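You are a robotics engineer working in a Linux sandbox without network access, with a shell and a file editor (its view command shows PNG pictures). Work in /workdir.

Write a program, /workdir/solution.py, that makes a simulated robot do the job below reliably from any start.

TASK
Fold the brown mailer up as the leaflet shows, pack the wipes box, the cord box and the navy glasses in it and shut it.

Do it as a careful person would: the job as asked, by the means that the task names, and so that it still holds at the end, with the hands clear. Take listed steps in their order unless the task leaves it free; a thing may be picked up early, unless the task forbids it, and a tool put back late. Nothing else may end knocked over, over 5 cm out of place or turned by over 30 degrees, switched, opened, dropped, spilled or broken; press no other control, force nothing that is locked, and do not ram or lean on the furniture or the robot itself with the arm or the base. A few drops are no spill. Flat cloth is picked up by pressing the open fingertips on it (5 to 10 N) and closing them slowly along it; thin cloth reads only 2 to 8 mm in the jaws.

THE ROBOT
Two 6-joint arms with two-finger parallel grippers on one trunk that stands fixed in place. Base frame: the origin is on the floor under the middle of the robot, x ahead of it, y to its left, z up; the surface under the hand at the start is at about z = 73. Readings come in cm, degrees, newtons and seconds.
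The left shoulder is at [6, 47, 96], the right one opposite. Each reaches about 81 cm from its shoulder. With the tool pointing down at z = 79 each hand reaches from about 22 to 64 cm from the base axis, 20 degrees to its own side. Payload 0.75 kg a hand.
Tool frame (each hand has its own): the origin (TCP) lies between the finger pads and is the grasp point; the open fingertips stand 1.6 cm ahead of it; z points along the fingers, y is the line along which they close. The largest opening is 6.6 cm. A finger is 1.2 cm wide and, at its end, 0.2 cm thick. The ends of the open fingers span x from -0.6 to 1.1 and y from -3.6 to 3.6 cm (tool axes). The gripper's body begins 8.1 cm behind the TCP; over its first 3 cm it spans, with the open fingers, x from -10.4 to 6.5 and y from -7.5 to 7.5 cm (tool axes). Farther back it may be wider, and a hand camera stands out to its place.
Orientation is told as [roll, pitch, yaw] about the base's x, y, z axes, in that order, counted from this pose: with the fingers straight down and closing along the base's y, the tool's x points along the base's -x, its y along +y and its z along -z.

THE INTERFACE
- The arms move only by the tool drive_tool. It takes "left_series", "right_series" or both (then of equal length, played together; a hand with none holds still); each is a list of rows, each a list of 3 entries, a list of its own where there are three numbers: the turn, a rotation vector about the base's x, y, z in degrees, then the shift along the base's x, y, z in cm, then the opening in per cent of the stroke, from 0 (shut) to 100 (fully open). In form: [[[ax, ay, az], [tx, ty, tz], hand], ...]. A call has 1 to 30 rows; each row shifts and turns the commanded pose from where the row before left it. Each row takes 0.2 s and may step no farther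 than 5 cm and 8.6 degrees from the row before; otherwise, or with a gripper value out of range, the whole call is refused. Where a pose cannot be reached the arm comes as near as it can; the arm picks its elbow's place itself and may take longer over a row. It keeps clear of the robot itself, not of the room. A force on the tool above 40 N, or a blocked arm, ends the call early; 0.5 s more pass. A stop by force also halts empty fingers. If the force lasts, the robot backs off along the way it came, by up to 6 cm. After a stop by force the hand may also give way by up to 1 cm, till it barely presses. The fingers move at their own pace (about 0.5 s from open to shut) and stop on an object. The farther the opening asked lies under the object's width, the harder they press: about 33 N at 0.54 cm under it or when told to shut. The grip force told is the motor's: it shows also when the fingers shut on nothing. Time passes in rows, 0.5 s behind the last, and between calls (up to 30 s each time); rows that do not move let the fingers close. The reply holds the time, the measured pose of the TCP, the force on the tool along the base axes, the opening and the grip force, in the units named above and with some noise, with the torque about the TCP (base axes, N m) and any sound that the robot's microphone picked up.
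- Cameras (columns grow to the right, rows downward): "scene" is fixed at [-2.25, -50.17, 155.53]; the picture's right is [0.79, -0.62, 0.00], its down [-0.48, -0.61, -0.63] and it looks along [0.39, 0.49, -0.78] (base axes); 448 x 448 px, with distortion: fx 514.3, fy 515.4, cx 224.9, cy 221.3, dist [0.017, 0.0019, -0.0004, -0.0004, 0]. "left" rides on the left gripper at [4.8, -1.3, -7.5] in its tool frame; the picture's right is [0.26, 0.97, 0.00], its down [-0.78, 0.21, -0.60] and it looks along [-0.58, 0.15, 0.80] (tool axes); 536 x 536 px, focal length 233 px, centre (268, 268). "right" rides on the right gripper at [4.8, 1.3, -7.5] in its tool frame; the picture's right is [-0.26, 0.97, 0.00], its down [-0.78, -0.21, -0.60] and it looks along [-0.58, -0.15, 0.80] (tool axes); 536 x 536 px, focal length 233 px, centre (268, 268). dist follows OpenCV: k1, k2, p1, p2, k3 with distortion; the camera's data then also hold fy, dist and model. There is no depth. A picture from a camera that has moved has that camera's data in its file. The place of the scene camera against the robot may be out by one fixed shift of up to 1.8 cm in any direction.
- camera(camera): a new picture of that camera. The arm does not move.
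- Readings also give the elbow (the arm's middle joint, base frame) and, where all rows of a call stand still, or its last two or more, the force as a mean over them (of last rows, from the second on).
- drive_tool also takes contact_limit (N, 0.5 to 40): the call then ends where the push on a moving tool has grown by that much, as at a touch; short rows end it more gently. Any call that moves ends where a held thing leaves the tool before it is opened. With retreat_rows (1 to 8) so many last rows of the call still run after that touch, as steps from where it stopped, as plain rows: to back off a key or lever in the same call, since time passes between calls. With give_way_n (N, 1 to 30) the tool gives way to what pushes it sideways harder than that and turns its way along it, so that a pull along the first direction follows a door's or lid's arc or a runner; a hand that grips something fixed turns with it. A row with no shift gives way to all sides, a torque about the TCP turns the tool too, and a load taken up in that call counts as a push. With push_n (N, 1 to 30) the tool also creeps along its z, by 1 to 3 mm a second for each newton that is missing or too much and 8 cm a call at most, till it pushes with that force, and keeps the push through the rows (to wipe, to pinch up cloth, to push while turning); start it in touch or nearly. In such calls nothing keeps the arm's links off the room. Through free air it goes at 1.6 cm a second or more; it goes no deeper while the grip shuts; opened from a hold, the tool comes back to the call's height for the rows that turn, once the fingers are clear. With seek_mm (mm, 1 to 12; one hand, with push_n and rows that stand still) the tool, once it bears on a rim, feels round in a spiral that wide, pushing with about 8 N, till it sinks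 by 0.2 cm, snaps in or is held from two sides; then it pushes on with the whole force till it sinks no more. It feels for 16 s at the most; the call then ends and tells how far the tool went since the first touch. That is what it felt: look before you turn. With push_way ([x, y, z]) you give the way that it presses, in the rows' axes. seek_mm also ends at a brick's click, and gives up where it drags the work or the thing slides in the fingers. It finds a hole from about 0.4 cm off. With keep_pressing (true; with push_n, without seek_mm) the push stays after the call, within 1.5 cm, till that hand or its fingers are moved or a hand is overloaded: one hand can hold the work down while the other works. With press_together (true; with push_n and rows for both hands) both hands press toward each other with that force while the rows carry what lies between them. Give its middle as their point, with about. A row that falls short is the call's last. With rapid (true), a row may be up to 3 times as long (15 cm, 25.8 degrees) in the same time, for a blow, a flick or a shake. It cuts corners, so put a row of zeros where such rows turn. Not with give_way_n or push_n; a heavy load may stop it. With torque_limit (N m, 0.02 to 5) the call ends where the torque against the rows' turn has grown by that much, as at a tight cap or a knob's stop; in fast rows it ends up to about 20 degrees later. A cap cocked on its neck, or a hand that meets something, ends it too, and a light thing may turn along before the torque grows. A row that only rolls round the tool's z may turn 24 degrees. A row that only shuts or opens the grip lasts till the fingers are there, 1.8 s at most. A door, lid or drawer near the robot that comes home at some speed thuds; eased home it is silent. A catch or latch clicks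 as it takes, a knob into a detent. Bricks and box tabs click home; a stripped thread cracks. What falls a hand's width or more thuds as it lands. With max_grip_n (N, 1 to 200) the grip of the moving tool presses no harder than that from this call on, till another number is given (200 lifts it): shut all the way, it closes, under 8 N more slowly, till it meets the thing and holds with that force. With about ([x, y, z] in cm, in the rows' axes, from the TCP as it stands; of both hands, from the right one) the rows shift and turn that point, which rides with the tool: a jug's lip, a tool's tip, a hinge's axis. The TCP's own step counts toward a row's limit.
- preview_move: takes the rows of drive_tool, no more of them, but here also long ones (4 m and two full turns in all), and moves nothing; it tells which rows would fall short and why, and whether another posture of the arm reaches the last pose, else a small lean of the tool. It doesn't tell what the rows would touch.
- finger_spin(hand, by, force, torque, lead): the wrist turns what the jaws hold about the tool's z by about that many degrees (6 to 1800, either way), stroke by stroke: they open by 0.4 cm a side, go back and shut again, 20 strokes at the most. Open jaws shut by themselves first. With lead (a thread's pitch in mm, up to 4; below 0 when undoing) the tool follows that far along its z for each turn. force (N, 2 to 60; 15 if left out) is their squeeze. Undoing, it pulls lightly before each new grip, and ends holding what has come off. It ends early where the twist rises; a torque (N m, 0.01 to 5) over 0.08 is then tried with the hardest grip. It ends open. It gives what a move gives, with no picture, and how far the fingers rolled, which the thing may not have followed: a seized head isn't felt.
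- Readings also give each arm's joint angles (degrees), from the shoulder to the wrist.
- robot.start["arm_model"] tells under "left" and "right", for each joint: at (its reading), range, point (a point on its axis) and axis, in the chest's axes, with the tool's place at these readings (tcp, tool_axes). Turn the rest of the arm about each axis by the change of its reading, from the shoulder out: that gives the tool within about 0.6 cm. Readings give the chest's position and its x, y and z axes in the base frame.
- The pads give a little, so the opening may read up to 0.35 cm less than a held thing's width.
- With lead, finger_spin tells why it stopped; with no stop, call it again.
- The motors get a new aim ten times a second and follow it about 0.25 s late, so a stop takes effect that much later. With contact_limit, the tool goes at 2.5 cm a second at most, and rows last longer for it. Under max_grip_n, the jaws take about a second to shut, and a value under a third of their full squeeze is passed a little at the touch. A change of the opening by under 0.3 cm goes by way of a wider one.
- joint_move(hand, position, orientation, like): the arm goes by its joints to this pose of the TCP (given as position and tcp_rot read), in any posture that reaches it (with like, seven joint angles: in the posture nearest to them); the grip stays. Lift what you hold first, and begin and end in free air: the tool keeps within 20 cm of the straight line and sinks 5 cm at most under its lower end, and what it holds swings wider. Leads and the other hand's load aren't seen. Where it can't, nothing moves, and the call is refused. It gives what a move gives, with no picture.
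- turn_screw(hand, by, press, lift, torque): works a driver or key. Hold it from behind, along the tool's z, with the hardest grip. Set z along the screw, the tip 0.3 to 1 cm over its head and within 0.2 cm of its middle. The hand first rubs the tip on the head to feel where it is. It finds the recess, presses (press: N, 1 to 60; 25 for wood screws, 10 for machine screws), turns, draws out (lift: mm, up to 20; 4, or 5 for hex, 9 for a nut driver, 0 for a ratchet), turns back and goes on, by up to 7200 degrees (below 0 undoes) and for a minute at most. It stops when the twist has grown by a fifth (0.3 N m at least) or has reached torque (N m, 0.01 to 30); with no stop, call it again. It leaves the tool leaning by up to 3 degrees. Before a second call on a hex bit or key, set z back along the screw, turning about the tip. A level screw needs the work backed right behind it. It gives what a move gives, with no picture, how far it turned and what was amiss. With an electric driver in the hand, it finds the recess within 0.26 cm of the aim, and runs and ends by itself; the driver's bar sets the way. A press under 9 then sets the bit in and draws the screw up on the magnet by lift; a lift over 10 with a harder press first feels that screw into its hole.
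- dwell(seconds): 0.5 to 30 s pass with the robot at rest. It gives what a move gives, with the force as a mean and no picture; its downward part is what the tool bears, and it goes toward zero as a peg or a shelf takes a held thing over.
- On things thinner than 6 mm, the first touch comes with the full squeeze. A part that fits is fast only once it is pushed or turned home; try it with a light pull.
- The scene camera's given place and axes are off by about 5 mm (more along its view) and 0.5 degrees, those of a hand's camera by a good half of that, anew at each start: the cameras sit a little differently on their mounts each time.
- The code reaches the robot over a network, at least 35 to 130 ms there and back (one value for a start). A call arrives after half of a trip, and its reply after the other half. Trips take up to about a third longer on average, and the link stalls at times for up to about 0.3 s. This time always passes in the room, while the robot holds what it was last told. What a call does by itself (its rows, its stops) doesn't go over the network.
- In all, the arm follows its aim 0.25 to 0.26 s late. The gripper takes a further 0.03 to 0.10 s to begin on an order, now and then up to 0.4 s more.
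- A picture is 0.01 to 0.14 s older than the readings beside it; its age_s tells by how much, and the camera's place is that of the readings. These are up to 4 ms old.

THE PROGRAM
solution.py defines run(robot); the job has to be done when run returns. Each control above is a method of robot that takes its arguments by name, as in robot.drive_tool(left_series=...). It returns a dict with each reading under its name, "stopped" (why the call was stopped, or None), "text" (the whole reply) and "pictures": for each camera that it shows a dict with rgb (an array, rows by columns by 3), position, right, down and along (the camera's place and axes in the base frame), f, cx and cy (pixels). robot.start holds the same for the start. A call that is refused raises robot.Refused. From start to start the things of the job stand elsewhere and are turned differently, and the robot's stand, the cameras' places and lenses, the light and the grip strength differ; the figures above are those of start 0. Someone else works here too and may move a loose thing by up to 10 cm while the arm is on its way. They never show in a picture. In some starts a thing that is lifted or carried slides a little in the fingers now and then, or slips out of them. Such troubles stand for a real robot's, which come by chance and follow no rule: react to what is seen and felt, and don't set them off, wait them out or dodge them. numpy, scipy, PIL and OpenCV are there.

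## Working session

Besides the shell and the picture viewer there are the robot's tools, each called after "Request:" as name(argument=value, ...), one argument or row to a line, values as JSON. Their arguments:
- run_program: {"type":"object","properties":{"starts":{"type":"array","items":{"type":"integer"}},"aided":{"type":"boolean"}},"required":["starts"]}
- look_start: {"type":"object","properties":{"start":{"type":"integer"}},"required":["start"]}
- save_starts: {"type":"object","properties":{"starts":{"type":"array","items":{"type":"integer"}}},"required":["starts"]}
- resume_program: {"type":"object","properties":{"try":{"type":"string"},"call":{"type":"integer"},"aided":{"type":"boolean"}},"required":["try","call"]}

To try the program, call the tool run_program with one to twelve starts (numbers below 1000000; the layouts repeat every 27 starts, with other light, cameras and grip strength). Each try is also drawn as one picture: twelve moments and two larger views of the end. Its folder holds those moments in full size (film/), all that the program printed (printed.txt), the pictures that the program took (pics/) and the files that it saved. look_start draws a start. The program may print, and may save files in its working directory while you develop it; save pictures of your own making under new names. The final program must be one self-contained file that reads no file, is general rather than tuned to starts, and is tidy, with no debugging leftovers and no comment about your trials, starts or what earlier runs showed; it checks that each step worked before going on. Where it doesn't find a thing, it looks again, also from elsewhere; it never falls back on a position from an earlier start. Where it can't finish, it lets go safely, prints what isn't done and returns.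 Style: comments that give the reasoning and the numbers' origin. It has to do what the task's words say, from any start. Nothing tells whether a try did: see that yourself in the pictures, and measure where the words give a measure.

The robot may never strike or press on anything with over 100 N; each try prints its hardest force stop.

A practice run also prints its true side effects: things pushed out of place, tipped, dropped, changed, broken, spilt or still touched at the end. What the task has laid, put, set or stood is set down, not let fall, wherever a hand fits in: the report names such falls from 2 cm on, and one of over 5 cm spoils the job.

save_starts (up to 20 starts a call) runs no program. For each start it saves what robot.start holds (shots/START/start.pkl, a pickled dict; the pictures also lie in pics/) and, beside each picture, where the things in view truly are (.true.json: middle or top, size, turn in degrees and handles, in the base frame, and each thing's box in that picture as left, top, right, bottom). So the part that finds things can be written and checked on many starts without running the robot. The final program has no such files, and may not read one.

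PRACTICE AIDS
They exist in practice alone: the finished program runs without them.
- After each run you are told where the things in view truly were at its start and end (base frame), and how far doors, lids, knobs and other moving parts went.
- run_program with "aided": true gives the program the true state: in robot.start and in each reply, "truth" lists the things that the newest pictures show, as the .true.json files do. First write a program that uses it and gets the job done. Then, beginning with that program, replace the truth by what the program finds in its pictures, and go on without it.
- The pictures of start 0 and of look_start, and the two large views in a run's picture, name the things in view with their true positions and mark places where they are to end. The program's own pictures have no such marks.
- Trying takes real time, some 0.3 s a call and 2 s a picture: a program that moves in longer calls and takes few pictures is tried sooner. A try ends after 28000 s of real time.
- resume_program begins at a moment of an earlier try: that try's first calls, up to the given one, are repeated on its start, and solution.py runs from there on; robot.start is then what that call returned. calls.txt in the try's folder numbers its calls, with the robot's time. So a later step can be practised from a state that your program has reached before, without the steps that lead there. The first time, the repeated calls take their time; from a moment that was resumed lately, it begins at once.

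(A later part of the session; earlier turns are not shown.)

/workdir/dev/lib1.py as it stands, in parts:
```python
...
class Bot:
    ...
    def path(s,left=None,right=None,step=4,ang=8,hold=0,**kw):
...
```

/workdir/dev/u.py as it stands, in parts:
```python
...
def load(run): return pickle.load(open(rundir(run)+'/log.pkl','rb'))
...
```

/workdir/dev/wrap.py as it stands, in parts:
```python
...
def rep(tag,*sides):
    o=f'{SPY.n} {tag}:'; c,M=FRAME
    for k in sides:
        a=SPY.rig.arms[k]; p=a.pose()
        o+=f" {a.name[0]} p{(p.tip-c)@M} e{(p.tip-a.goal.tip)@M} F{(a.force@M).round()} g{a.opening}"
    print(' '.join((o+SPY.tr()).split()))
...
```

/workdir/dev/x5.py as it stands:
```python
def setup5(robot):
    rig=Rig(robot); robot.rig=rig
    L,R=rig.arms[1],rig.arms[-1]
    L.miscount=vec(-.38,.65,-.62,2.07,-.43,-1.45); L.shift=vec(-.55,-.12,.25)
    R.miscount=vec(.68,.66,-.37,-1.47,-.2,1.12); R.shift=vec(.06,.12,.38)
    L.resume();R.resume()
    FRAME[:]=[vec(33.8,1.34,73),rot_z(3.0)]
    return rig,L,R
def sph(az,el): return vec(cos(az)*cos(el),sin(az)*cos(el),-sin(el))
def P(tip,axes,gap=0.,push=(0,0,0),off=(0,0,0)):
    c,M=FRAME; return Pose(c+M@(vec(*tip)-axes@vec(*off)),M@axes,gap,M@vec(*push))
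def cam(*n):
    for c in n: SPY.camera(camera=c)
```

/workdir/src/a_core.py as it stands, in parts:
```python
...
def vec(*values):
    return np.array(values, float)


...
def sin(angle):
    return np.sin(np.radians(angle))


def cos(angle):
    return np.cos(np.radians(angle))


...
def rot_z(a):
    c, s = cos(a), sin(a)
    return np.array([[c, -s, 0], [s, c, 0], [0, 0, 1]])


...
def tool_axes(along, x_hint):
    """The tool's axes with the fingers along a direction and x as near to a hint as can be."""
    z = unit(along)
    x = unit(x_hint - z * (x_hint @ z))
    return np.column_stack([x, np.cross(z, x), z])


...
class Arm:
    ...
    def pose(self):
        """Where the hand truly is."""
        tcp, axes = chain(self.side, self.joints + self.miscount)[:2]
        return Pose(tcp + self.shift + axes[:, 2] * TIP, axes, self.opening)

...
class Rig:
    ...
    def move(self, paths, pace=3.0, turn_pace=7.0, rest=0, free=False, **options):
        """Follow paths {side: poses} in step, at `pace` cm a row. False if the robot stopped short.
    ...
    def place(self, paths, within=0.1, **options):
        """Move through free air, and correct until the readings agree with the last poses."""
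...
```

Request:
run_program(
  starts=[5],
  aided=true,
)

```text
start 5: the program ran to its end; ended at 93 s after 36 calls; force stops 7, the hardest at 47 N; side effects: none; picture: runs/009_start5/film.png
truly, at the start (base frame, cm): brown mailer middle [33.8, 1.3, 73.1], turned -87.0 degrees; wipes box middle [56.7, -19.9, 73.8], turned 136.0 degrees; brown mailer inside top [34.2, 1.4, 73.3], turned -87.0 degrees; cord box middle [57.9, 21.3, 73.8], turned 0.0 degrees; navy glasses middle [33.9, -26.8, 74.3], turned -11.0 degrees; brown mailer left outer wall middle [33.1, 14.3, 73.1], turned to -0.0 degrees (shut 90.0, open 0.0); brown mailer left back ear middle [41.3, 13.5, 73.1], turned to 0.0 degrees (shut 90.0, open 0.0); brown mailer left wall top middle [32.9, 17.8, 73.1], turned to -0.0 degrees (shut 90.0, open 0.0); brown mailer back wall middle [42.1, 1.8, 73.1], turned to -0.0 degrees (shut 90.0, open 0.0); brown mailer left front ear middle [25.0, 12.6, 73.1], turned to -0.0 degrees (shut 90.0, open 0.0); brown mailer front wall middle [25.5, 0.9, 73.1], turned to -0.0 degrees (shut 90.0, open 0.0); navy glasses right temple middle [33.5, -25.9, 73.8], turned to 87.6 degrees (shut 88.0, open 0.0); brown mailer left inner wall middle [32.7, 21.2, 73.1], turned to -0.0 degrees (shut 90.0, open 0.0); navy glasses left temple middle [34.5, -26.0, 73.2], turned to 85.0 degrees (shut 85.0, open 0.0); brown mailer left lid wing middle [49.6, 13.2, 73.1], turned to 0.0 degrees (shut 90.0, open 0.0); orange sunglasses middle [39.6, -44.9, 73.9], turned -87.0 degrees
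truly, at the end (base frame, cm): brown mailer middle [34.3, 2.4, 73.2], turned -88.0 degrees; wipes box middle [56.7, -19.9, 73.8], turned 136.0 degrees; brown mailer inside top [34.7, 2.4, 73.3], turned -88.0 degrees; cord box middle [57.9, 21.3, 73.8], turned 0.0 degrees; navy glasses middle [33.9, -26.8, 74.3], turned -11.0 degrees; brown mailer right front ear middle [26.6, -9.7, 73.2], turned to 0.0 degrees (shut 90.0, open 0.0); brown mailer left outer wall middle [33.9, 15.3, 73.2], turned to 0.0 degrees (shut 90.0, open 0.0); brown mailer front wall middle [26.1, 2.1, 73.2], turned to 0.0 degrees (shut 90.0, open 0.0); brown mailer back wall middle [42.6, 2.6, 73.1], turned to -0.0 degrees (shut 90.0, open 0.0); brown mailer right wall top middle [34.9, -14.1, 73.2], turned to -0.0 degrees (shut 90.0, open 0.0); brown mailer right inner wall middle [35.0, -17.5, 73.2], turned to 0.0 degrees (shut 90.0, open 0.0); brown mailer left front ear middle [25.8, 13.8, 73.2], turned to 0.1 degrees (shut 90.0, open 0.0); brown mailer right outer wall middle [34.8, -10.6, 73.2], turned to 0.0 degrees (shut 90.0, open 0.0); brown mailer left back ear middle [42.1, 14.4, 73.2], turned to 0.0 degrees (shut 90.0, open 0.0); brown mailer left wall top middle [33.8, 18.8, 73.2], turned to 0.0 degrees (shut 90.0, open 0.0); navy glasses right temple middle [33.5, -25.9, 73.8], turned to 87.6 degrees (shut 88.0, open 0.0)
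truly, parts that move: brown mailer left outer wall turns from 90 (shut) to 0 (open) degrees: -0 at the start, -0 to -0 on the way, 0 at the end; brown mailer left back ear turns from 90 (shut) to 0 (open) degrees: 0 at the start, 0 to 0.1 on the way, 0 at the end; brown mailer left wall top turns from 90 (shut) to 0 (open) degrees: -0 at the start, -0 to -0 on the way, 0 at the end; brown mailer back wall turns from 90 (shut) to 0 (open) degrees: -0 at the start, -0 to -0 on the way, -0 at the end; brown mailer left front ear turns from 90 (shut) to 0 (open) degrees: -0 at the start, -0 to 0.1 on the way, 0.1 at the end; brown mailer front wall turns from 90 (shut) to 0 (open) degrees: -0 at the start, -0 to -0 on the way, 0 at the end; navy glasses right temple turns from 88 (shut) to 0 (open) degrees: 87.6 at the start, 87.6 to 87.6 on the way, 87.6 at the end; brown mailer left inner wall turns from 90 (shut) to 0 (open) degrees: -0 at the start, -0 to -0 on the way, 0 at the end
 73.1] 3 t0
  # 9 ['stopped in row 5 (right hand): the force on the tool passed its limit at 47 N (the readings are from after the stop); the commanded pose is now the measured one']
9 in: r p[ -9.94 -15.81 0.85] e[0. 0. 0.] F[-1. -1. 1.] g0.03 | M[33.8, 1.3, 73.1] 3 t0
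11 30: r p[ -9.12 -12.03 1.14] e[0.48 0.15 0.23] F[-1. -1. 2.] g0.0 | M[34.3, 2.4, 73.2] 2 t0
12 rel: | M[34.3, 2.3, 73.2] 2 t0
  # 13 ['stopped in row 4 (right hand): the force on the tool passed its limit at 40 N (the readings are from after the stop); the commanded pose is now the measured one']
13 45: r p[ -8.49 -13.38 0.8 ] e[0. 0. 0.] F[0. 1. 2.] g0.0 | M[34.3, 2.3, 73.1] 2 t0
14 rel: | M[34.3, 2.4, 73.1] 2 t0
  # 15 ['stopped in row 4 (right hand): the force on the tool passed its limit at 40 N (the readings are from after the stop); the commanded pose is now the measured one']
15 60: r p[ -9.64 -14.23 0.92] e[0. 0. 0.] F[1. 0. 1.] g0.0 | M[34.3, 2.4, 73.2] 2 t0
  # 17 ['stopped in row 3 (right hand): the force on the tool passed its limit at 40 N (the readings are from after the stop); the commanded pose is now the measured one']
17 rel: | M[34.3, 2.4, 73.2] 2 t0
  # 18 ['stopped in row 3 (right hand): the force on the tool passed its limit at 40 N (the readings are from after the stop); the commanded pose is now the measured one']
18 75: r p[ -9.09 -13.62 0.82] e[0. 0. 0.] F[1. 2. 1.] g0.0 | M[34.3, 2.4, 73.2] 2 t0
19 rel: | M[34.3, 2.4, 73.2] 2 t0
  # 20 ['stopped in row 4 (right hand): the force on the tool passed its limit at 40 N (the readings are from after the stop); the commanded pose is now the measured one']
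20 90: r p[ -9.64 -14.31 0.81] e[0. 0. 0.] F[-1. -4. 5.] g0.0 | M[34.3, 2.4, 73.2] 2 t0
21 rel: | M[34.3, 2.4, 73.2] 2 t0
22 wait: | M[34.3, 2.4, 73.2] 2 t0
23 wait: | M[34.3, 2.4, 73.2] 2 t0
24 wait: | M[34.3, 2.4, 73.2] 2 t0
  # 25 ['stopped in row 4 (right hand): the force on the tool passed its limit at 40 N (the readings are from after the stop); the commanded pose is now the measured one']
25 105: r p[ -9.76 -14.1 0.82] e[0. 0. 0.] F[-0. -1. 2.] g0.0 | M[34.3, 2.4, 73.2] 2 t0
26 rel: | M[34.3, 2.4, 73.2] 2 t0
27 120: r p[-9.53 -8.98 2.18] e[ 0.07 -0.3 0.12] F[ 0. -1. 1.] g0.0 | M[34.3, 2.4, 73.2] 2 t0
29 rel: | M[34.3, 2.4, 73.2] 2 t0
30 135: r p[-9.5 -8.34 1.83] e[ 0.1 -0.22 0.14] F[-0. -3. 2.] g0.0 | M[34.3, 2.4, 73.2] 2 t0
31 rel: | M[34.3, 2.4, 73.2] 2 t0
32 wait: | M[34.3, 2.4, 73.2] 2 t0
33 wait: | M[34.3, 2.4, 73.2] 2 t0
34 wait: | M[34.3, 2.4, 73.2] 2 t0
```

```bash
cd /workdir && head -5 runs/009_start5/printed.txt | cut -c1-250; python3 dev/mont.py l 0:4 2 600
```

```text
1 a: l p[0.01 5.14 9.83] e[0. 0. 0.] F[0. 0. 1.] g6.6 r p[-10.06 -17.02 9.72] e[0. 0. 0.] F[ 1. -0. 1.] g0.0 | M[33.8, 1.3, 73.1] 3 t0
4 a: l p[-0.02 4.99 1.57] e[0. 0. 0.] F[ 0. 0. -2.] g6.6 r p[-10.01 -15.89 1.54] e[0. 0. 0.] F[1. 1. 0.] g0.0 | M[33.8, 1.3, 73.1] 3 t0
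5 press: l p[0.1 4.8 0.67] e[ 0.1 -0.2 0.17] F[-2. 0. 16.] g6.6 | M[33.8, 1.3, 73.1] 3 t0
  # 9 ['stopped in row 5 (right hand): the force on the tool passed its limit at 47 N (the readings are from after the stop); the commanded pose is now the measured one']
9 in: r p[ -9.94 -15.81 0.85] e[0. 0. 0.] F[-1. -1. 1.] g0.03 | M[33.8, 1.3, 73.1] 3 t0
runs/009_start5 4
```

View /workdir/out/m.png

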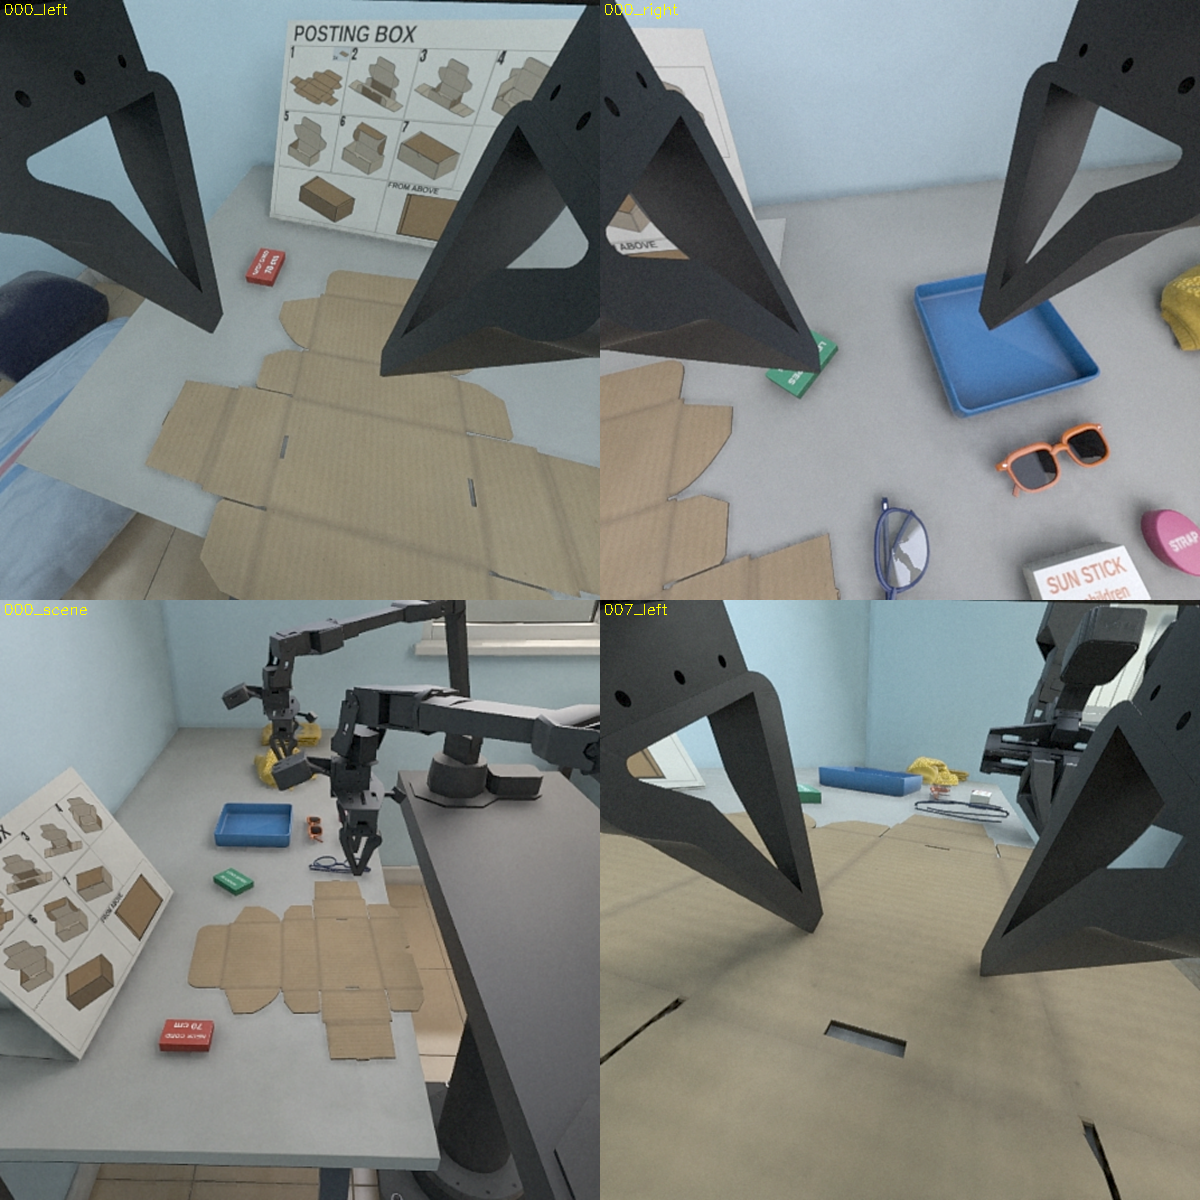

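```bash
cd /workdir && cat > dev/e07.py <<'EOF'
def main(robot):
    rig,L,R=setup5(robot)
    AL=tool_axes(sph(-90,52),-Z); AR=tool_axes(sph(90,87),-Y)
    rig.place({1:[P((7.8,8,10),AL,6.6),P((7.8,8,1.5),AL,6.6)],-1:[P((7.6,-17,10),AR,2.5),P((7.6,-15.2,1),AR,2.5)]}); rep('a',1,-1)
    rig.move({1:[P((7.8,8,.7),AL,6.6),P((7.8,8,.7),AL,6.6,(0,0,-18))],-1:[P((7.6,-15.2,0.05),AR,2.5),P((7.6,-15.2,0.05),AR,2.5,(0,0,-2))]},pace=.4,rest=2); rep('press',1,-1)
    cam('left','right')
    T=lambda v,z,f=(0,0,0):P((7.6,-v,z),AR,2.5,f,off=(-.55,0,0))
    arc=lambda a,r=4.62,f=8:T(9.48+r*cos(a)+.1*sin(a),.15+r*sin(a)-.1*cos(a),(0,f*cos(a),-f*sin(a)))
    rig.move({-1:[arc(0,f=0),arc(0)]},pace=.3,rest=2); rep('in',-1)
    for a in(5,10,20,30,40,50):
        rig.move({-1:arc(a)},pace=.3); rep(a,-1)
    cam('right')
    rig.move({-1:[arc(50,f=0),T(15,4)]},pace=1); rep('rel',-1)
    robot.dwell(seconds=3); rep('  wait')
    cam('right')
    if robot.seen['brown mailer right back ear']['now']<10: return
    AR=tool_axes(sph(90,50),-Y)
    rig.move({-1:[T(16,3),T(15,1.0)]},free=True);rep('low',-1)
    for a in(45,60,75,90,105,120,135):
        rig.move({-1:[arc(b,3,0) for b in range(15,a+1,15)]},pace=1); rep(a,-1)
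        if a in(120,): cam('right')
        rig.move({-1:[arc(max(30,a-45),3,0),T(14,1.0)]},pace=1.5); rep('  rel')
        if a in(135,):
            for t in(2,10): robot.dwell(seconds=t); rep('  wait')
    cam('right')
EOF
./mk e07
```

```text
(no output)
```

Request:
run_program(
  starts=[5],
  aided=true,
)

```text
start 5: the program ran to its end; ended at 22 s after 17 calls; force stops 0; side effects: order box is still touched; order box back is still touched; picture: runs/010_start5/film.png
truly, at the start (base frame, cm): brown mailer middle [33.8, 1.3, 73.1], turned -87.0 degrees; wipes box middle [56.7, -19.9, 73.8], turned 136.0 degrees; brown mailer inside top [34.2, 1.4, 73.3], turned -87.0 degrees; cord box middle [57.9, 21.3, 73.8], turned 0.0 degrees; navy glasses middle [33.9, -26.8, 74.3], turned -11.0 degrees; brown mailer left outer wall middle [33.1, 14.3, 73.1], turned to -0.0 degrees (shut 90.0, open 0.0); brown mailer left back ear middle [41.3, 13.5, 73.1], turned to 0.0 degrees (shut 90.0, open 0.0); brown mailer left wall top middle [32.9, 17.8, 73.1], turned to -0.0 degrees (shut 90.0, open 0.0); brown mailer back wall middle [42.1, 1.8, 73.1], turned to -0.0 degrees (shut 90.0, open 0.0); brown mailer left front ear middle [25.0, 12.6, 73.1], turned to -0.0 degrees (shut 90.0, open 0.0); brown mailer front wall middle [25.5, 0.9, 73.1], turned to -0.0 degrees (shut 90.0, open 0.0); navy glasses right temple middle [33.5, -25.9, 73.8], turned to 87.6 degrees (shut 88.0, open 0.0); brown mailer left inner wall middle [32.7, 21.2, 73.1], turned to -0.0 degrees (shut 90.0, open 0.0); navy glasses left temple middle [34.5, -26.0, 73.2], turned to 85.0 degrees (shut 85.0, open 0.0); brown mailer left lid wing middle [49.6, 13.2,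 73.1], turned to 0.0 degrees (shut 90.0, open 0.0); orange sunglasses middle [39.6, -44.9, 73.9], turned -87.0 degrees
truly, at the end (base frame, cm): brown mailer middle [33.8, 1.3, 73.2], turned -87.0 degrees; wipes box middle [56.7, -19.9, 73.8], turned 136.0 degrees; cord box middle [57.9, 21.3, 73.8], turned 0.0 degrees; navy glasses middle [33.9, -26.8, 74.3], turned -11.0 degrees; brown mailer left back ear middle [41.3, 13.5, 73.2], turned to 0.1 degrees (shut 90.0, open 0.0); brown mailer right back ear middle [42.6, -10.0, 73.2], turned to 1.1 degrees (shut 90.0, open 0.0); brown mailer left lid wing middle [49.6, 13.2, 73.2], turned to 0.1 degrees (shut 90.0, open 0.0); brown mailer left outer wall middle [33.1, 14.3, 73.2], turned to 0.0 degrees (shut 90.0, open 0.0); brown mailer right wall top middle [34.7, -15.2, 73.2], turned to 0.0 degrees (shut 90.0, open 0.0); brown mailer back wall middle [42.1, 1.7, 73.1], turned to 0.0 degrees (shut 90.0, open 0.0); brown mailer right outer wall middle [34.5, -11.7, 73.2], turned to 0.0 degrees (shut 90.0, open 0.0); brown mailer right inner wall middle [34.9, -18.6, 73.2], turned to -0.0 degrees (shut 90.0, open 0.0); brown mailer left wall top middle [32.9, 17.8, 73.2], turned to -0.0 degrees (shut 90.0, open 0.0); brown mailer right lid wing middle [50.8, -8.8, 73.2], turned to -0.0 degrees (shut 90.0, open 0.0); brown mailer lid middle [50.2, 2.2, 73.1], turned to 0.0 degrees (shut 90.0, open 0.0); brown mailer left inner wall middle [32.7, 21.1, 73.2], turned to -0.0 degrees (shut 90.0, open 0.0)
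truly, parts that move: brown mailer left outer wall turns from 90 (shut) to 0 (open) degrees: -0 at the start, -0 to -0 on the way, 0 at the end; brown mailer left back ear turns from 90 (shut) to 0 (open) degrees: 0 at the start, 0 to 0.1 on the way, 0.1 at the end; brown mailer left wall top turns from 90 (shut) to 0 (open) degrees: -0 at the start, -0 to -0 on the way, -0 at the end; brown mailer back wall turns from 90 (shut) to 0 (open) degrees: -0 at the start, -0 to -0 on the way, 0 at the end; brown mailer left front ear turns from 90 (shut) to 0 (open) degrees: -0 at the start, -0 to -0 on the way, -0 at the end; brown mailer front wall turns from 90 (shut) to 0 (open) degrees: -0 at the start, -0 to -0 on the way, -0 at the end; navy glasses right temple turns from 88 (shut) to 0 (open) degrees: 87.6 at the start, 87.6 to 87.6 on the way, 87.6 at the end; brown mailer left inner wall turns from 90 (shut) to 0 (open) degrees: -0 at the start, -0 to -0 on the way, -0 at the end
3 a: l p[7.88 7.92 1.59] e[0. 0. 0.] F[ 0. 0. -2.] g6.6 r p[ 7.44 -15.35 0.65] e[0. 0. 0.] F[ 2. 2. -1.] g2.5 | M[33.8, 1.3, 73.1] 3 t0
4 press: l p[7.81 8.07 0.81] e[0.01 0.07 0.11] F[ 1. 0. 23.] g6.6 r p[ 7.84 -15.09 0.25] e[0.24 0.11 0.2 ] F[-1. -1. 1.] g2.5 | M[33.8, 1.3, 73.2] 3 t0
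7 in: r p[ 7.74 -14.41 0.32] e[0.14 0.24 0.3 ] F[ -2. -10. 1.] g2.5 | M[33.8, 1.3, 73.2] 3 t0
8 5: r p[ 7.75 -14.41 0.33] e[ 0.15 0.23 -0.09] F[ 1. -7. -2.] g2.5 | M[33.8, 1.3, 73.2] 3 t0
9 10: r p[ 6.79 -12.59 1.19] e[-0.81 2.01 0.36] F[ 0. -0. -1.] g2.5 | M[33.8, 1.3, 73.2] 3 t0 rbe=1
10 20: r p[ 6.77 -12.56 1.8 ] e[-0.83 1.84 0.19] F[ 0. 0. -1.] g2.5 | M[33.8, 1.3, 73.2] 3 t0 rbe=1
11 30: r p[ 6.76 -12.58 2.21] e[-0.84 1.5 -0.14] F[-1. -1. -1.] g2.5 | M[33.8, 1.3, 73.2] 3 t0 rbe=1
12 40: r p[ 6.85 -12.45 2.68] e[-0.75 1.19 -0.34] F[-0. 1. -1.] g2.5 | M[33.8, 1.3, 73.2] 3 t0 rbe=1
13 50: r p[ 6.84 -12.15 3.36] e[-0.76 0.92 -0.24] F[-1. -1. -1.] g2.5 | M[33.8, 1.3, 73.2] 3 t0 rbe=1
15 rel: r p[ 7.71 -15.49 3.96] e[ 0.11 0.06 -0.01] F[ 3. 2. -1.] g2.5 | M[33.8, 1.3, 73.2] 3 t0 rbe=1
16 wait: | M[33.8, 1.3, 73.2] 3 t0 rbe=1
```

```bash
cd /workdir && python3 dev/mont.py l 3:5 2 700; python3 - <<'EOF'
import sys; sys.path.insert(0,'dev')
from u import *
L=load(10)
for r in L:
    if r['kind']=='drive_tool': print(r['n'],r['right_position'],r['right_tcp_rot'],r['right_joint angles'],r['right_ft_torque'])
EOF
```

```text
runs/010_start5 2
1 [42.03, -13.84, 75.47] [0.6, -3.8, 92.5] [41.3, 42.8, 0.0, 85.5, 4.3, 49.9, -54.1] [0.01, 0.02, 0.06]
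2 [42.33, -13.71, 75.74] [0.6, -3.9, 92.5] [41.2, 42.9, 0.0, 84.6, 4.3, 50.6, -54.1] [0.0, -0.03, -0.06]
3 [42.07, -13.98, 75.29] [0.7, -3.9, 92.5] [41.0, 42.9, 0.0, 85.6, 4.6, 49.7, -54.4] [-0.02, 0.04, -0.03]
4 [42.45, -13.71, 74.9] [0.2, -4.2, 92.5] [41.0, 43.7, 0.0, 84.9, 4.5, 49.0, -54.4] [-0.02, 0.02, -0.01]
7 [42.32, -13.03, 74.97] [0.3, -4.0, 92.4] [41.8, 44.3, 0.0, 83.5, 4.2, 49.9, -53.3] [-0.12, -0.01, -0.01]
8 [42.33, -13.03, 74.98] [0.3, -4.0, 92.4] [41.7, 44.3, 0.0, 83.5, 4.3, 49.9, -53.4] [-0.1, -0.04, -0.05]
9 [41.27, -11.29, 75.84] [-0.1, -5.0, 94.2] [43.9, 43.5, 0.0, 83.2, 4.9, 50.2, -53.4] [-0.05, 0.03, 0.06]
10 [41.25, -11.26, 76.45] [0.1, -4.9, 94.0] [43.9, 42.9, 0.0, 82.9, 4.9, 51.3, -53.1] [0.01, -0.01, 0.03]
11 [41.24, -11.27, 76.86] [0.3, -4.8, 93.8] [43.9, 42.6, 0.0, 82.7, 4.9, 52.0, -52.9] [0.04, 0.01, -0.01]
12 [41.32, -11.12, 77.33] [0.5, -4.4, 93.8] [44.0, 42.5, 0.0, 81.7, 4.5, 53.5, -52.5] [-0.01, -0.05, 0.03]
13 [41.3, -10.82, 78.01] [0.9, -4.2, 93.3] [44.2, 42.3, 0.0, 80.5, 4.5, 55.3, -51.7] [0.06, -0.01, 0.02]
15 [42.31, -14.11, 78.6] [0.7, -4.1, 92.4] [40.7, 39.2, 0.0, 85.3, 4.5, 53.7, -54.4] [-0.05, 0.01, -0.02]
```

View /workdir/out/m.png

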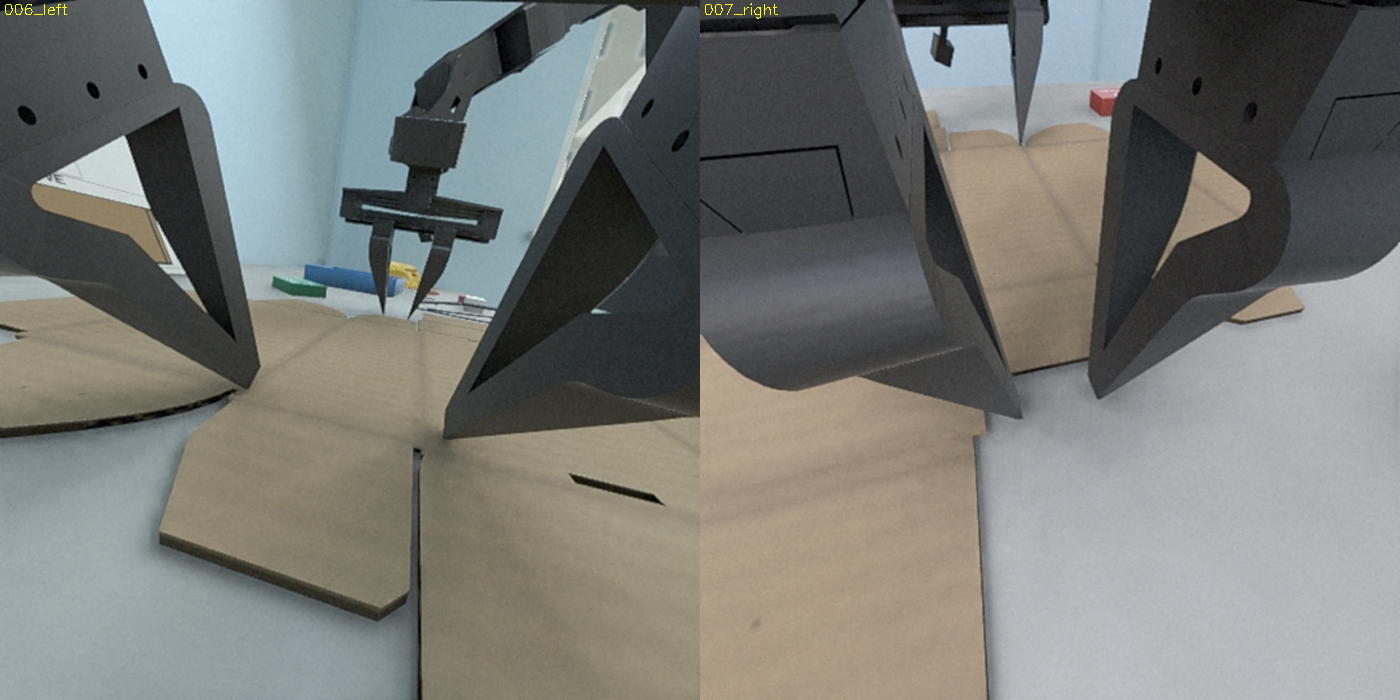

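```bash
cd /workdir && cat > dev/e08.py <<'EOF'
def main(robot):
    rig,L,R=setup5(robot)
    AL=tool_axes(sph(-90,52),-Z)
    rig.place({1:[P((7.8,8,10),AL,6.6),P((7.8,8,1.5),AL,6.6)],-1:P((7.6,-17,10),tool_axes(sph(90,87),-Y),6.6)})
    rig.move({1:[P((7.8,8,.7),AL,6.6),P((7.8,8,.7),AL,6.6,(0,0,-15))]},pace=.4)
    cam('right','left')
    ang=lambda:robot.seen['brown mailer right back ear']['now']
    V=[('B90',tool_axes(sph(90,93),-Y),2.5,(-.55,0,0)),('A80',tool_axes(sph(90,80),-X),3,(0,-1.5,0)),('A60',tool_axes(sph(90,60),-X),3,(0,-1.5,0)),('A45',tool_axes(sph(90,45),-X),3,(0,-1.5,0))]
    def trial(name,AR,gap,off,angs):
        T=lambda v,z,f=(0,0,0):P((7.6,-v,z),AR,gap,f,off=off)
        rig.place({-1:[T(16,3),T(14.7,1)]},within=.2)
        rig.move({-1:[T(14.7,0.1),T(14.7,0.1,(0,0,-6))]},pace=.4,rest=2)
        p=R.pose(); z0=(p.tip+p.axes@vec(*off))[2]-73; print(name,'z0',z0.round(2),R.force)
        arc=lambda a,r=4.62,f=6,d=0:T(9.48+r*cos(a)+.1*sin(a),z0+r*sin(a),(0,f*cos(a),-f*sin(a)*.5-d))
        rig.move({-1:[arc(0,f=0,d=2),arc(0,d=2)]},pace=.3,rest=2); rep(' in',-1)
        for a in angs:
            rig.move({-1:arc(a)},pace=.3); rep(a,-1)
        got=ang()
        rig.move({-1:[arc(a,f=0),T(15.5,3)]},pace=1); rep('rel')
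        return got
    res=[trial(*v,(8,16)) for v in V]
    i=int(np.argmax(res))
    if res[i]<5: return
    trial(*V[i],(15,25,35,45,55))
    cam('right')
    if ang()<10: return
    AR=tool_axes(sph(90,50),-X)
    T=lambda v,z:P((7.6,-v,z),AR)
    arc=lambda a,r=3:T(9.48+r*cos(a)+.3*sin(a),.3+r*sin(a)-.3*cos(a))
    rig.move({-1:[T(16,3),T(15,.6)]},free=True);rep('low',-1)
    for a in(45,60,75,90,105,120,135):
        rig.move({-1:[arc(b) for b in range(15,a+1,15)]},pace=1); rep(a,-1)
        rig.move({-1:[arc(max(30,a-45)),T(14,.8)]},pace=1.5); rep('  rel')
        if a in(135,):
            for t in(2,10): robot.dwell(seconds=t); rep('  wait')
    cam('left')
EOF
./mk e08
```

```text
(no output)
```

Request:
run_program(
  starts=[5],
  aided=true,
)

```text
start 5: the program ran to its end; ended at 60 s after 43 calls; force stops 0; side effects: order box is still touched; order box back is still touched; picture: runs/011_start5/film.png
truly, at the start (base frame, cm): brown mailer middle [33.8, 1.3, 73.1], turned -87.0 degrees; wipes box middle [56.7, -19.9, 73.8], turned 136.0 degrees; brown mailer inside top [34.2, 1.4, 73.3], turned -87.0 degrees; cord box middle [57.9, 21.3, 73.8], turned 0.0 degrees; navy glasses middle [33.9, -26.8, 74.3], turned -11.0 degrees; brown mailer left outer wall middle [33.1, 14.3, 73.1], turned to -0.0 degrees (shut 90.0, open 0.0); brown mailer left back ear middle [41.3, 13.5, 73.1], turned to 0.0 degrees (shut 90.0, open 0.0); brown mailer left wall top middle [32.9, 17.8, 73.1], turned to -0.0 degrees (shut 90.0, open 0.0); brown mailer back wall middle [42.1, 1.8, 73.1], turned to -0.0 degrees (shut 90.0, open 0.0); brown mailer left front ear middle [25.0, 12.6, 73.1], turned to -0.0 degrees (shut 90.0, open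 0.0); brown mailer front wall middle [25.5, 0.9, 73.1], turned to -0.0 degrees (shut 90.0, open 0.0); navy glasses right temple middle [33.5, -25.9, 73.8], turned to 87.6 degrees (shut 88.0, open 0.0); brown mailer left inner wall middle [32.7, 21.2, 73.1], turned to -0.0 degrees (shut 90.0, open 0.0); navy glasses left temple middle [34.5, -26.0, 73.2], turned to 85.0 degrees (shut 85.0, open 0.0); brown mailer left lid wing middle [49.6, 13.2, 73.1], turned to 0.0 degrees (shut 90.0, open 0.0); orange sunglasses middle [39.6, -44.9, 73.9], turned -87.0 degrees
truly, at the end (base frame, cm): brown mailer middle [34.0, 1.2, 73.2], turned -86.0 degrees; wipes box middle [56.7, -19.9, 73.8], turned 136.0 degrees; cord box middle [57.9, 21.3, 73.8], turned 0.0 degrees; navy glasses middle [33.9, -26.8, 74.3], turned -11.0 degrees; brown mailer left back ear middle [41.4, 13.4, 73.2], turned to 0.1 degrees (shut 90.0, open 0.0); brown mailer right back ear middle [42.9, -10.0, 73.5], turned to 8.2 degrees (shut 90.0, open 0.0); brown mailer right outer wall middle [34.9, -11.8, 73.2], turned to -0.0 degrees (shut 90.0, open 0.0); brown mailer right wall top middle [35.1, -15.3, 73.2], turned to -0.0 degrees (shut 90.0, open 0.0); brown mailer left lid wing middle [49.7, 13.2, 73.2], turned to 0.1 degrees (shut 90.0, open 0.0); brown mailer left outer wall middle [33.1, 14.1, 73.2], turned to 0.1 degrees (shut 90.0, open 0.0); brown mailer back wall middle [42.3, 1.7, 73.1], turned to 0.0 degrees (shut 90.0, open 0.0); brown mailer right inner wall middle [35.3, -18.7, 73.2], turned to -0.0 degrees (shut 90.0, open 0.0); brown mailer right lid wing middle [51.1, -8.7, 73.2], turned to -0.0 degrees (shut 90.0, open 0.0); brown mailer left wall top middle [32.9, 17.6, 73.2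], turned to -0.0 degrees (shut 90.0, open 0.0); brown mailer lid middle [50.4, 2.2, 73.1], turned to 0.0 degrees (shut 90.0, open 0.0); brown mailer left inner wall middle [32.7, 21.0, 73.2], turned to -0.0 degrees (shut 90.0, open 0.0)
truly, parts that move: brown mailer left outer wall turns from 90 (shut) to 0 (open) degrees: -0 at the start, -0 to 0.1 on the way, 0.1 at the end; brown mailer left back ear turns from 90 (shut) to 0 (open) degrees: 0 at the start, 0 to 0.1 on the way, 0.1 at the end; brown mailer left wall top turns from 90 (shut) to 0 (open) degrees: -0 at the start, -0 to -0 on the way, -0 at the end; brown mailer back wall turns from 90 (shut) to 0 (open) degrees: -0 at the start, -0 to -0 on the way, 0 at the end; brown mailer left front ear turns from 90 (shut) to 0 (open) degrees: -0 at the start, -0 to -0 on the way, -0 at the end; brown mailer front wall turns from 90 (shut) to 0 (open) degrees: -0 at the start, -0 to -0 on the way, -0 at the end; navy glasses right temple turns from 88 (shut) to 0 (open) degrees: 87.6 at the start, 87.6 to 87.6 on the way, 87.6 at the end; brown mailer left inner wall turns from 90 (shut) to 0 (open) degrees: -0 at the start, -0 to -0 on the way, -0 at the end
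B90 z0 0.03 [-1.98 -0.64  5.36]
9 in: r p[ 7.6 -14.5 0.07] e[0. 0.15 0.02] F[-2. -6. 3.] g2.48 | M[33.9, 1.2, 73.2] 3 t0
10 8: r p[ 7.66 -14.46 0.57] e[ 0.06 0.16 -0.13] F[ 2. -3. -2.] g2.48 | M[33.9, 1.2, 73.2] 3 t0 rbe=6
11 16: r p[ 6.91 -13.28 1.21] e[-0.69 1.22 -0.12] F[-0. -0. -1.] g2.45 | M[33.9, 1.2, 73.2] 3 t0
12 rel: | M[33.9, 1.2, 73.2] 3 t0
A80 z0 0.1 [ 0.81 -0.74 11.15]
15 in: r p[ 7.56 -12.7 0.35] e[-0.04 -0.08 -0.01] F[-2. -6. 4.] g3.1 | M[33.9, 1.2, 73.2] 3 t0
16 8: r p[ 7.64 -12.65 0.77] e[ 0.04 -0.06 -0.23] F[ 0. -6. -1.] g3.12 | M[33.9, 1.2, 73.2] 4 t0 rbe=5
17 16: r p[ 7.72 -12.56 1.37] e[ 0.12 -0.09 -0.27] F[ 1. -5. -1.] g3.1 | M[34.0, 1.2, 73.2] 4 t0 rbe=12
18 rel: | M[34.0, 1.2, 73.2] 4 t0
A60 z0 0.19 [-3.05 -2.99  6.79]
23 in: r p[ 7.67 -12.88 0.95] e[ 0.07 -0.08 0.01] F[-2. -7. 2.] g3.08 | M[34.0, 1.2, 73.2] 4 t0
24 8: r p[ 6.85 -11.68 1.8 ] e[-0.75 1.09 0.21] F[ 1. 2. -1.] g2.98 | M[34.0, 1.2, 73.2] 4 t0
25 16: r p[ 6.66 -11.43 2.33] e[-0.94 1.22 0.12] F[-1. 0. -2.] g2.98 | M[34.0, 1.2, 73.2] 4 t0
26 rel: | M[34.0, 1.2, 73.2] 4 t0
A45 z0 0.16 [-3.31 -2.69  9.12]
30 in: r p[ 7.74 -13.17 1.29] e[ 0.14 -0.13 0.07] F[-2. -6. 3.] g3.02 | M[34.0, 1.2, 73.2] 4 t0
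31 8: r p[ 7.69 -13.14 1.7 ] e[ 0.09 -0.14 -0.16] F[ 3. -2. -2.] g3.05 | M[34.0, 1.2, 73.2] 4 t0 rbe=5
32 16: r p[ 7.67 -13.07 2.25] e[ 0.07 -0.18 -0.24] F[ 3. -2. -3.] g3.05 | M[34.0, 1.2, 73.2] 4 t0 rbe=12
33 rel: | M[34.0, 1.2, 73.2] 4 t0
A80 z0 0.1 [-2.24 -3.35  9.33]
36 in: r p[ 7.76 -12.69 0.37] e[ 0.16 -0.07 0.01] F[-3. -7. 4.] g3.1 | M[34.0, 1.2, 73.2] 4 t0
37 15: r p[ 7.77 -12.66 1.06] e[ 0.17 -0.17 -0.5 ] F[-1. -5. -1.] g3.08 | M[34.0, 1.2, 73.2] 4 t0 rbe=8
38 25: r p[ 7.77 -12.51 1.79] e[ 0.17 -0.27 -0.52] F[-0. -5. -2.] g3.08 | M[34.0, 1.2, 73.2] 4 t0 rbe=17
39 35: r p[ 7.79 -12.18 2.59] e[ 0.19 -0.34 -0.42] F[-0. -5. -2.] g3.08 | M[34.0, 1.2, 73.2] 4 t0 rbe=28
40 45: r p[ 6.99 -10.51 3.26] e[-0.61 0.83 -0.37] F[-1. -1. -2.] g2.98 | M[34.0, 1.2, 73.2] 4 t0 rbe=8
41 55: r p[ 7.35 -10.15 3.96] e[-0.25 0.58 -0.19] F[-2. -1. 1.] g2.98 | M[34.0, 1.2, 73.2] 4 t0 rbe=8
42 rel: | M[34.0, 1.2, 73.2] 4 t0 rbe=8
```

```bash
cd /workdir && cat > dev/e09.py <<'EOF'
N0=43
def main(robot):
    rig,L,R=setup5(robot)
    FRAME[:]=[vec(34,1.2,73),rot_z(3.8)]
    AR=tool_axes(sph(90,45),-X); gap=3; off=(0,-1.5,0)
    T=lambda v,z,f=(0,0,0):P((7.6,-v,z),AR,gap,f,off=off)
    rig.place({-1:[T(16,3),T(15,1)]},within=.2)
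    rig.move({-1:[T(14.7,0.25),T(13.6,.25),T(13.2,1.2,(0,1,2)),T(12.4,2.7,(0,2,2))]},pace=.3); rep('under',-1)
    rig.move({-1:[T(14,1.5),T(16,1.5)]},pace=1,free=True); rep('rel')
    gap=0; off=(0,0,0)
    arc=lambda a,r=3,f=4:T(9.48+r*cos(a)+.3*sin(a),.15+r*sin(a)-.3*cos(a),(0,f*sin(a),f*cos(a)))
    rig.move({-1:[T(15,.6)]},free=True)
    for a in(45,60,75,90,105,120,135):
        rig.move({-1:[arc(b) for b in range(15,a+1,15)]},pace=1,rest=2); rep(a,-1)
        rig.move({-1:[arc(max(30,a-45),f=0),T(14,.8)]},pace=1.5); rep('  rel')
        if a in(105,135):
            for t in(2,10,20): robot.dwell(seconds=t); rep('  wait')
    cam('left')
EOF
./mk e09
```

```text
(no output)
```

Request:
resume_program(
  try="011_start5",
  call=43,
  aided=true,
)

```text
start 5: the program ran to its end; ended at 164 s after 26 calls; force stops 0; side effects: order box is still touched; order box back is still touched; order box lid is still touched; picture: runs/012_start5/film.png
truly, at the start (base frame, cm): brown mailer middle [33.8, 1.3, 73.1], turned -87.0 degrees; wipes box middle [56.7, -19.9, 73.8], turned 136.0 degrees; brown mailer inside top [34.2, 1.4, 73.3], turned -87.0 degrees; cord box middle [57.9, 21.3, 73.8], turned 0.0 degrees; navy glasses middle [33.9, -26.8, 74.3], turned -11.0 degrees; brown mailer left outer wall middle [33.1, 14.3, 73.1], turned to -0.0 degrees (shut 90.0, open 0.0); brown mailer left back ear middle [41.3, 13.5, 73.1], turned to 0.0 degrees (shut 90.0, open 0.0); brown mailer left wall top middle [32.9, 17.8, 73.1], turned to -0.0 degrees (shut 90.0, open 0.0); brown mailer back wall middle [42.1, 1.8, 73.1], turned to -0.0 degrees (shut 90.0, open 0.0); brown mailer left front ear middle [25.0, 12.6, 73.1], turned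 to -0.0 degrees (shut 90.0, open 0.0); brown mailer front wall middle [25.5, 0.9, 73.1], turned to -0.0 degrees (shut 90.0, open 0.0); navy glasses right temple middle [33.5, -25.9, 73.8], turned to 87.6 degrees (shut 88.0, open 0.0); brown mailer left inner wall middle [32.7, 21.2, 73.1], turned to -0.0 degrees (shut 90.0, open 0.0); navy glasses left temple middle [34.5, -26.0, 73.2], turned to 85.0 degrees (shut 85.0, open 0.0); brown mailer left lid wing middle [49.6, 13.2, 73.1], turned to 0.0 degrees (shut 90.0, open 0.0); orange sunglasses middle [39.6, -44.9, 73.9], turned -87.0 degrees
truly, at the end (base frame, cm): brown mailer middle [34.3, 1.0, 73.2], turned -85.0 degrees; wipes box middle [56.7, -19.9, 73.8], turned 136.0 degrees; brown mailer inside top [34.7, 1.0, 73.3], turned -85.0 degrees; cord box middle [57.9, 21.3, 73.8], turned 0.0 degrees; navy glasses middle [33.9, -26.8, 74.3], turned -11.0 degrees; brown mailer left back ear middle [41.3, 13.4, 73.2], turned to 0.5 degrees (shut 90.0, open 0.0); brown mailer right back ear middle [43.4, -8.4, 75.3], turned to 71.6 degrees (shut 90.0, open 0.0); brown mailer right wall top middle [35.9, -15.4, 73.2], turned to -0.0 degrees (shut 90.0, open 0.0); brown mailer right outer wall middle [35.5, -12.0, 73.2], turned to -0.0 degrees (shut 90.0, open 0.0); brown mailer right inner wall middle [36.2, -18.8, 73.2], turned to -0.0 degrees (shut 90.0, open 0.0); brown mailer left lid wing middle [49.6, 13.5, 73.2], turned to 0.3 degrees (shut 90.0, open 0.0); brown mailer back wall middle [42.6, 1.8, 73.1], turned to 0.0 degrees (shut 90.0, open 0.0); brown mailer left outer wall middle [33.1, 13.9, 73.2], turned to 0.3 degrees (shut 90.0, open 0.0); brown mailer right lid wing middle [51.7, -8.4, 73.2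], turned to 0.0 degrees (shut 90.0, open 0.0); brown mailer left wall top middle [32.8, 17.4, 73.2], turned to -0.0 degrees (shut 90.0, open 0.0); brown mailer lid middle [50.7, 2.5, 73.1], turned to 0.0 degrees (shut 90.0, open 0.0)
truly, parts that move: brown mailer left outer wall turns from 90 (shut) to 0 (open) degrees: -0 at the start, -0 to 0.4 on the way, 0.3 at the end; brown mailer left back ear turns from 90 (shut) to 0 (open) degrees: 0 at the start, 0 to 0.5 on the way, 0.5 at the end; brown mailer left wall top turns from 90 (shut) to 0 (open) degrees: -0 at the start, -0 to -0 on the way, -0 at the end; brown mailer back wall turns from 90 (shut) to 0 (open) degrees: -0 at the start, -0 to -0 on the way, 0 at the end; brown mailer left front ear turns from 90 (shut) to 0 (open) degrees: -0 at the start, -0 to -0 on the way, -0 at the end; brown mailer front wall turns from 90 (shut) to 0 (open) degrees: -0 at the start, -0 to -0 on the way, -0 at the end; navy glasses right temple turns from 88 (shut) to 0 (open) degrees: 87.6 at the start, 87.6 to 87.6 on the way, 87.6 at the end; brown mailer left inner wall turns from 90 (shut) to 0 (open) degrees: -0 at the start, -0 to -0 on the way, -0 at the end
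46 under: r p[ 7.63 -11.1 3.77] e[0.03 0.24 0.01] F[-0. -0. -2.] g3.0 | M[34.0, 1.1, 73.2] 4 t0 rbe=44
47 rel: | M[34.0, 1.1, 73.2] 4 t0 rbe=19
49 45: r p[ 7.74 -11.43 2.64] e[0.14 0.38 0.58] F[ 0. -2. -1.] g0.0 | M[34.3, 1.1, 73.2] 5 t0 rbe=59
50 rel: | M[34.3, 1.1, 73.2] 5 t0 rbe=27
51 60: r p[ 7.4 -10.76 2.76] e[-0.2 0.48 0.17] F[ 0. -1. -2.] g0.0 | M[34.3, 1.1, 73.2] 5 t0 rbe=67
52 rel: | M[34.3, 1.0, 73.2] 5 t0 rbe=32
53 75: r p[ 7.36 -10.06 3.07] e[-0.24 0.49 0.1 ] F[-0. -2. -2.] g0.0 | M[34.3, 1.0, 73.2] 5 t0 rbe=83
54 rel: | M[34.3, 1.0, 73.2] 5 t0 rbe=40
55 90: r p[ 7.31 -9.31 3.26] e[-0.29 0.47 0.11] F[-2. -3. 0.] g0.0 | M[34.3, 1.0, 73.2] 5 t0 rbe=97
56 rel: | M[34.3, 1.0, 73.2] 5 t0 rbe=48
57 105: r p[ 7.27 -8.49 3.26] e[-0.33 0.51 0.14] F[-2. -2. 1.] g0.0 | M[34.3, 1.0, 73.2] 5 t0 rbe=111
58 rel: | M[34.3, 1.0, 73.2] 5 t0 rbe=55
59 wait: | M[34.3, 1.0, 73.2] 5 t0 rbe=55
60 wait: | M[34.3, 1.0, 73.2] 5 t0 rbe=55
61 wait: | M[34.3, 1.0, 73.2] 5 t0 rbe=55
62 120: r p[ 7.2 -7.79 2.88] e[-0.4 0.45 -0.02] F[-1. -2. 2.] g0.0 | M[34.3, 1.0, 73.2] 5 t0 rbe=125
63 rel: | M[34.3, 1.0, 73.2] 5 t0 rbe=63
64 135: r p[ 7.11 -7.16 2.27] e[-0.49 0.41 -0.21] F[-2. -2. 2.] g0.0 | M[34.3, 1.0, 73.2] 5 t0 rbe=141
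65 rel: | M[34.3, 1.0, 73.2] 5 t0 rbe=72
66 wait: | M[34.3, 1.0, 73.2] 5 t0 rbe=72
67 wait: | M[34.3, 1.0, 73.2] 5 t0 rbe=72
68 wait: | M[34.3, 1.0, 73.2] 5 t0 rbe=72
```

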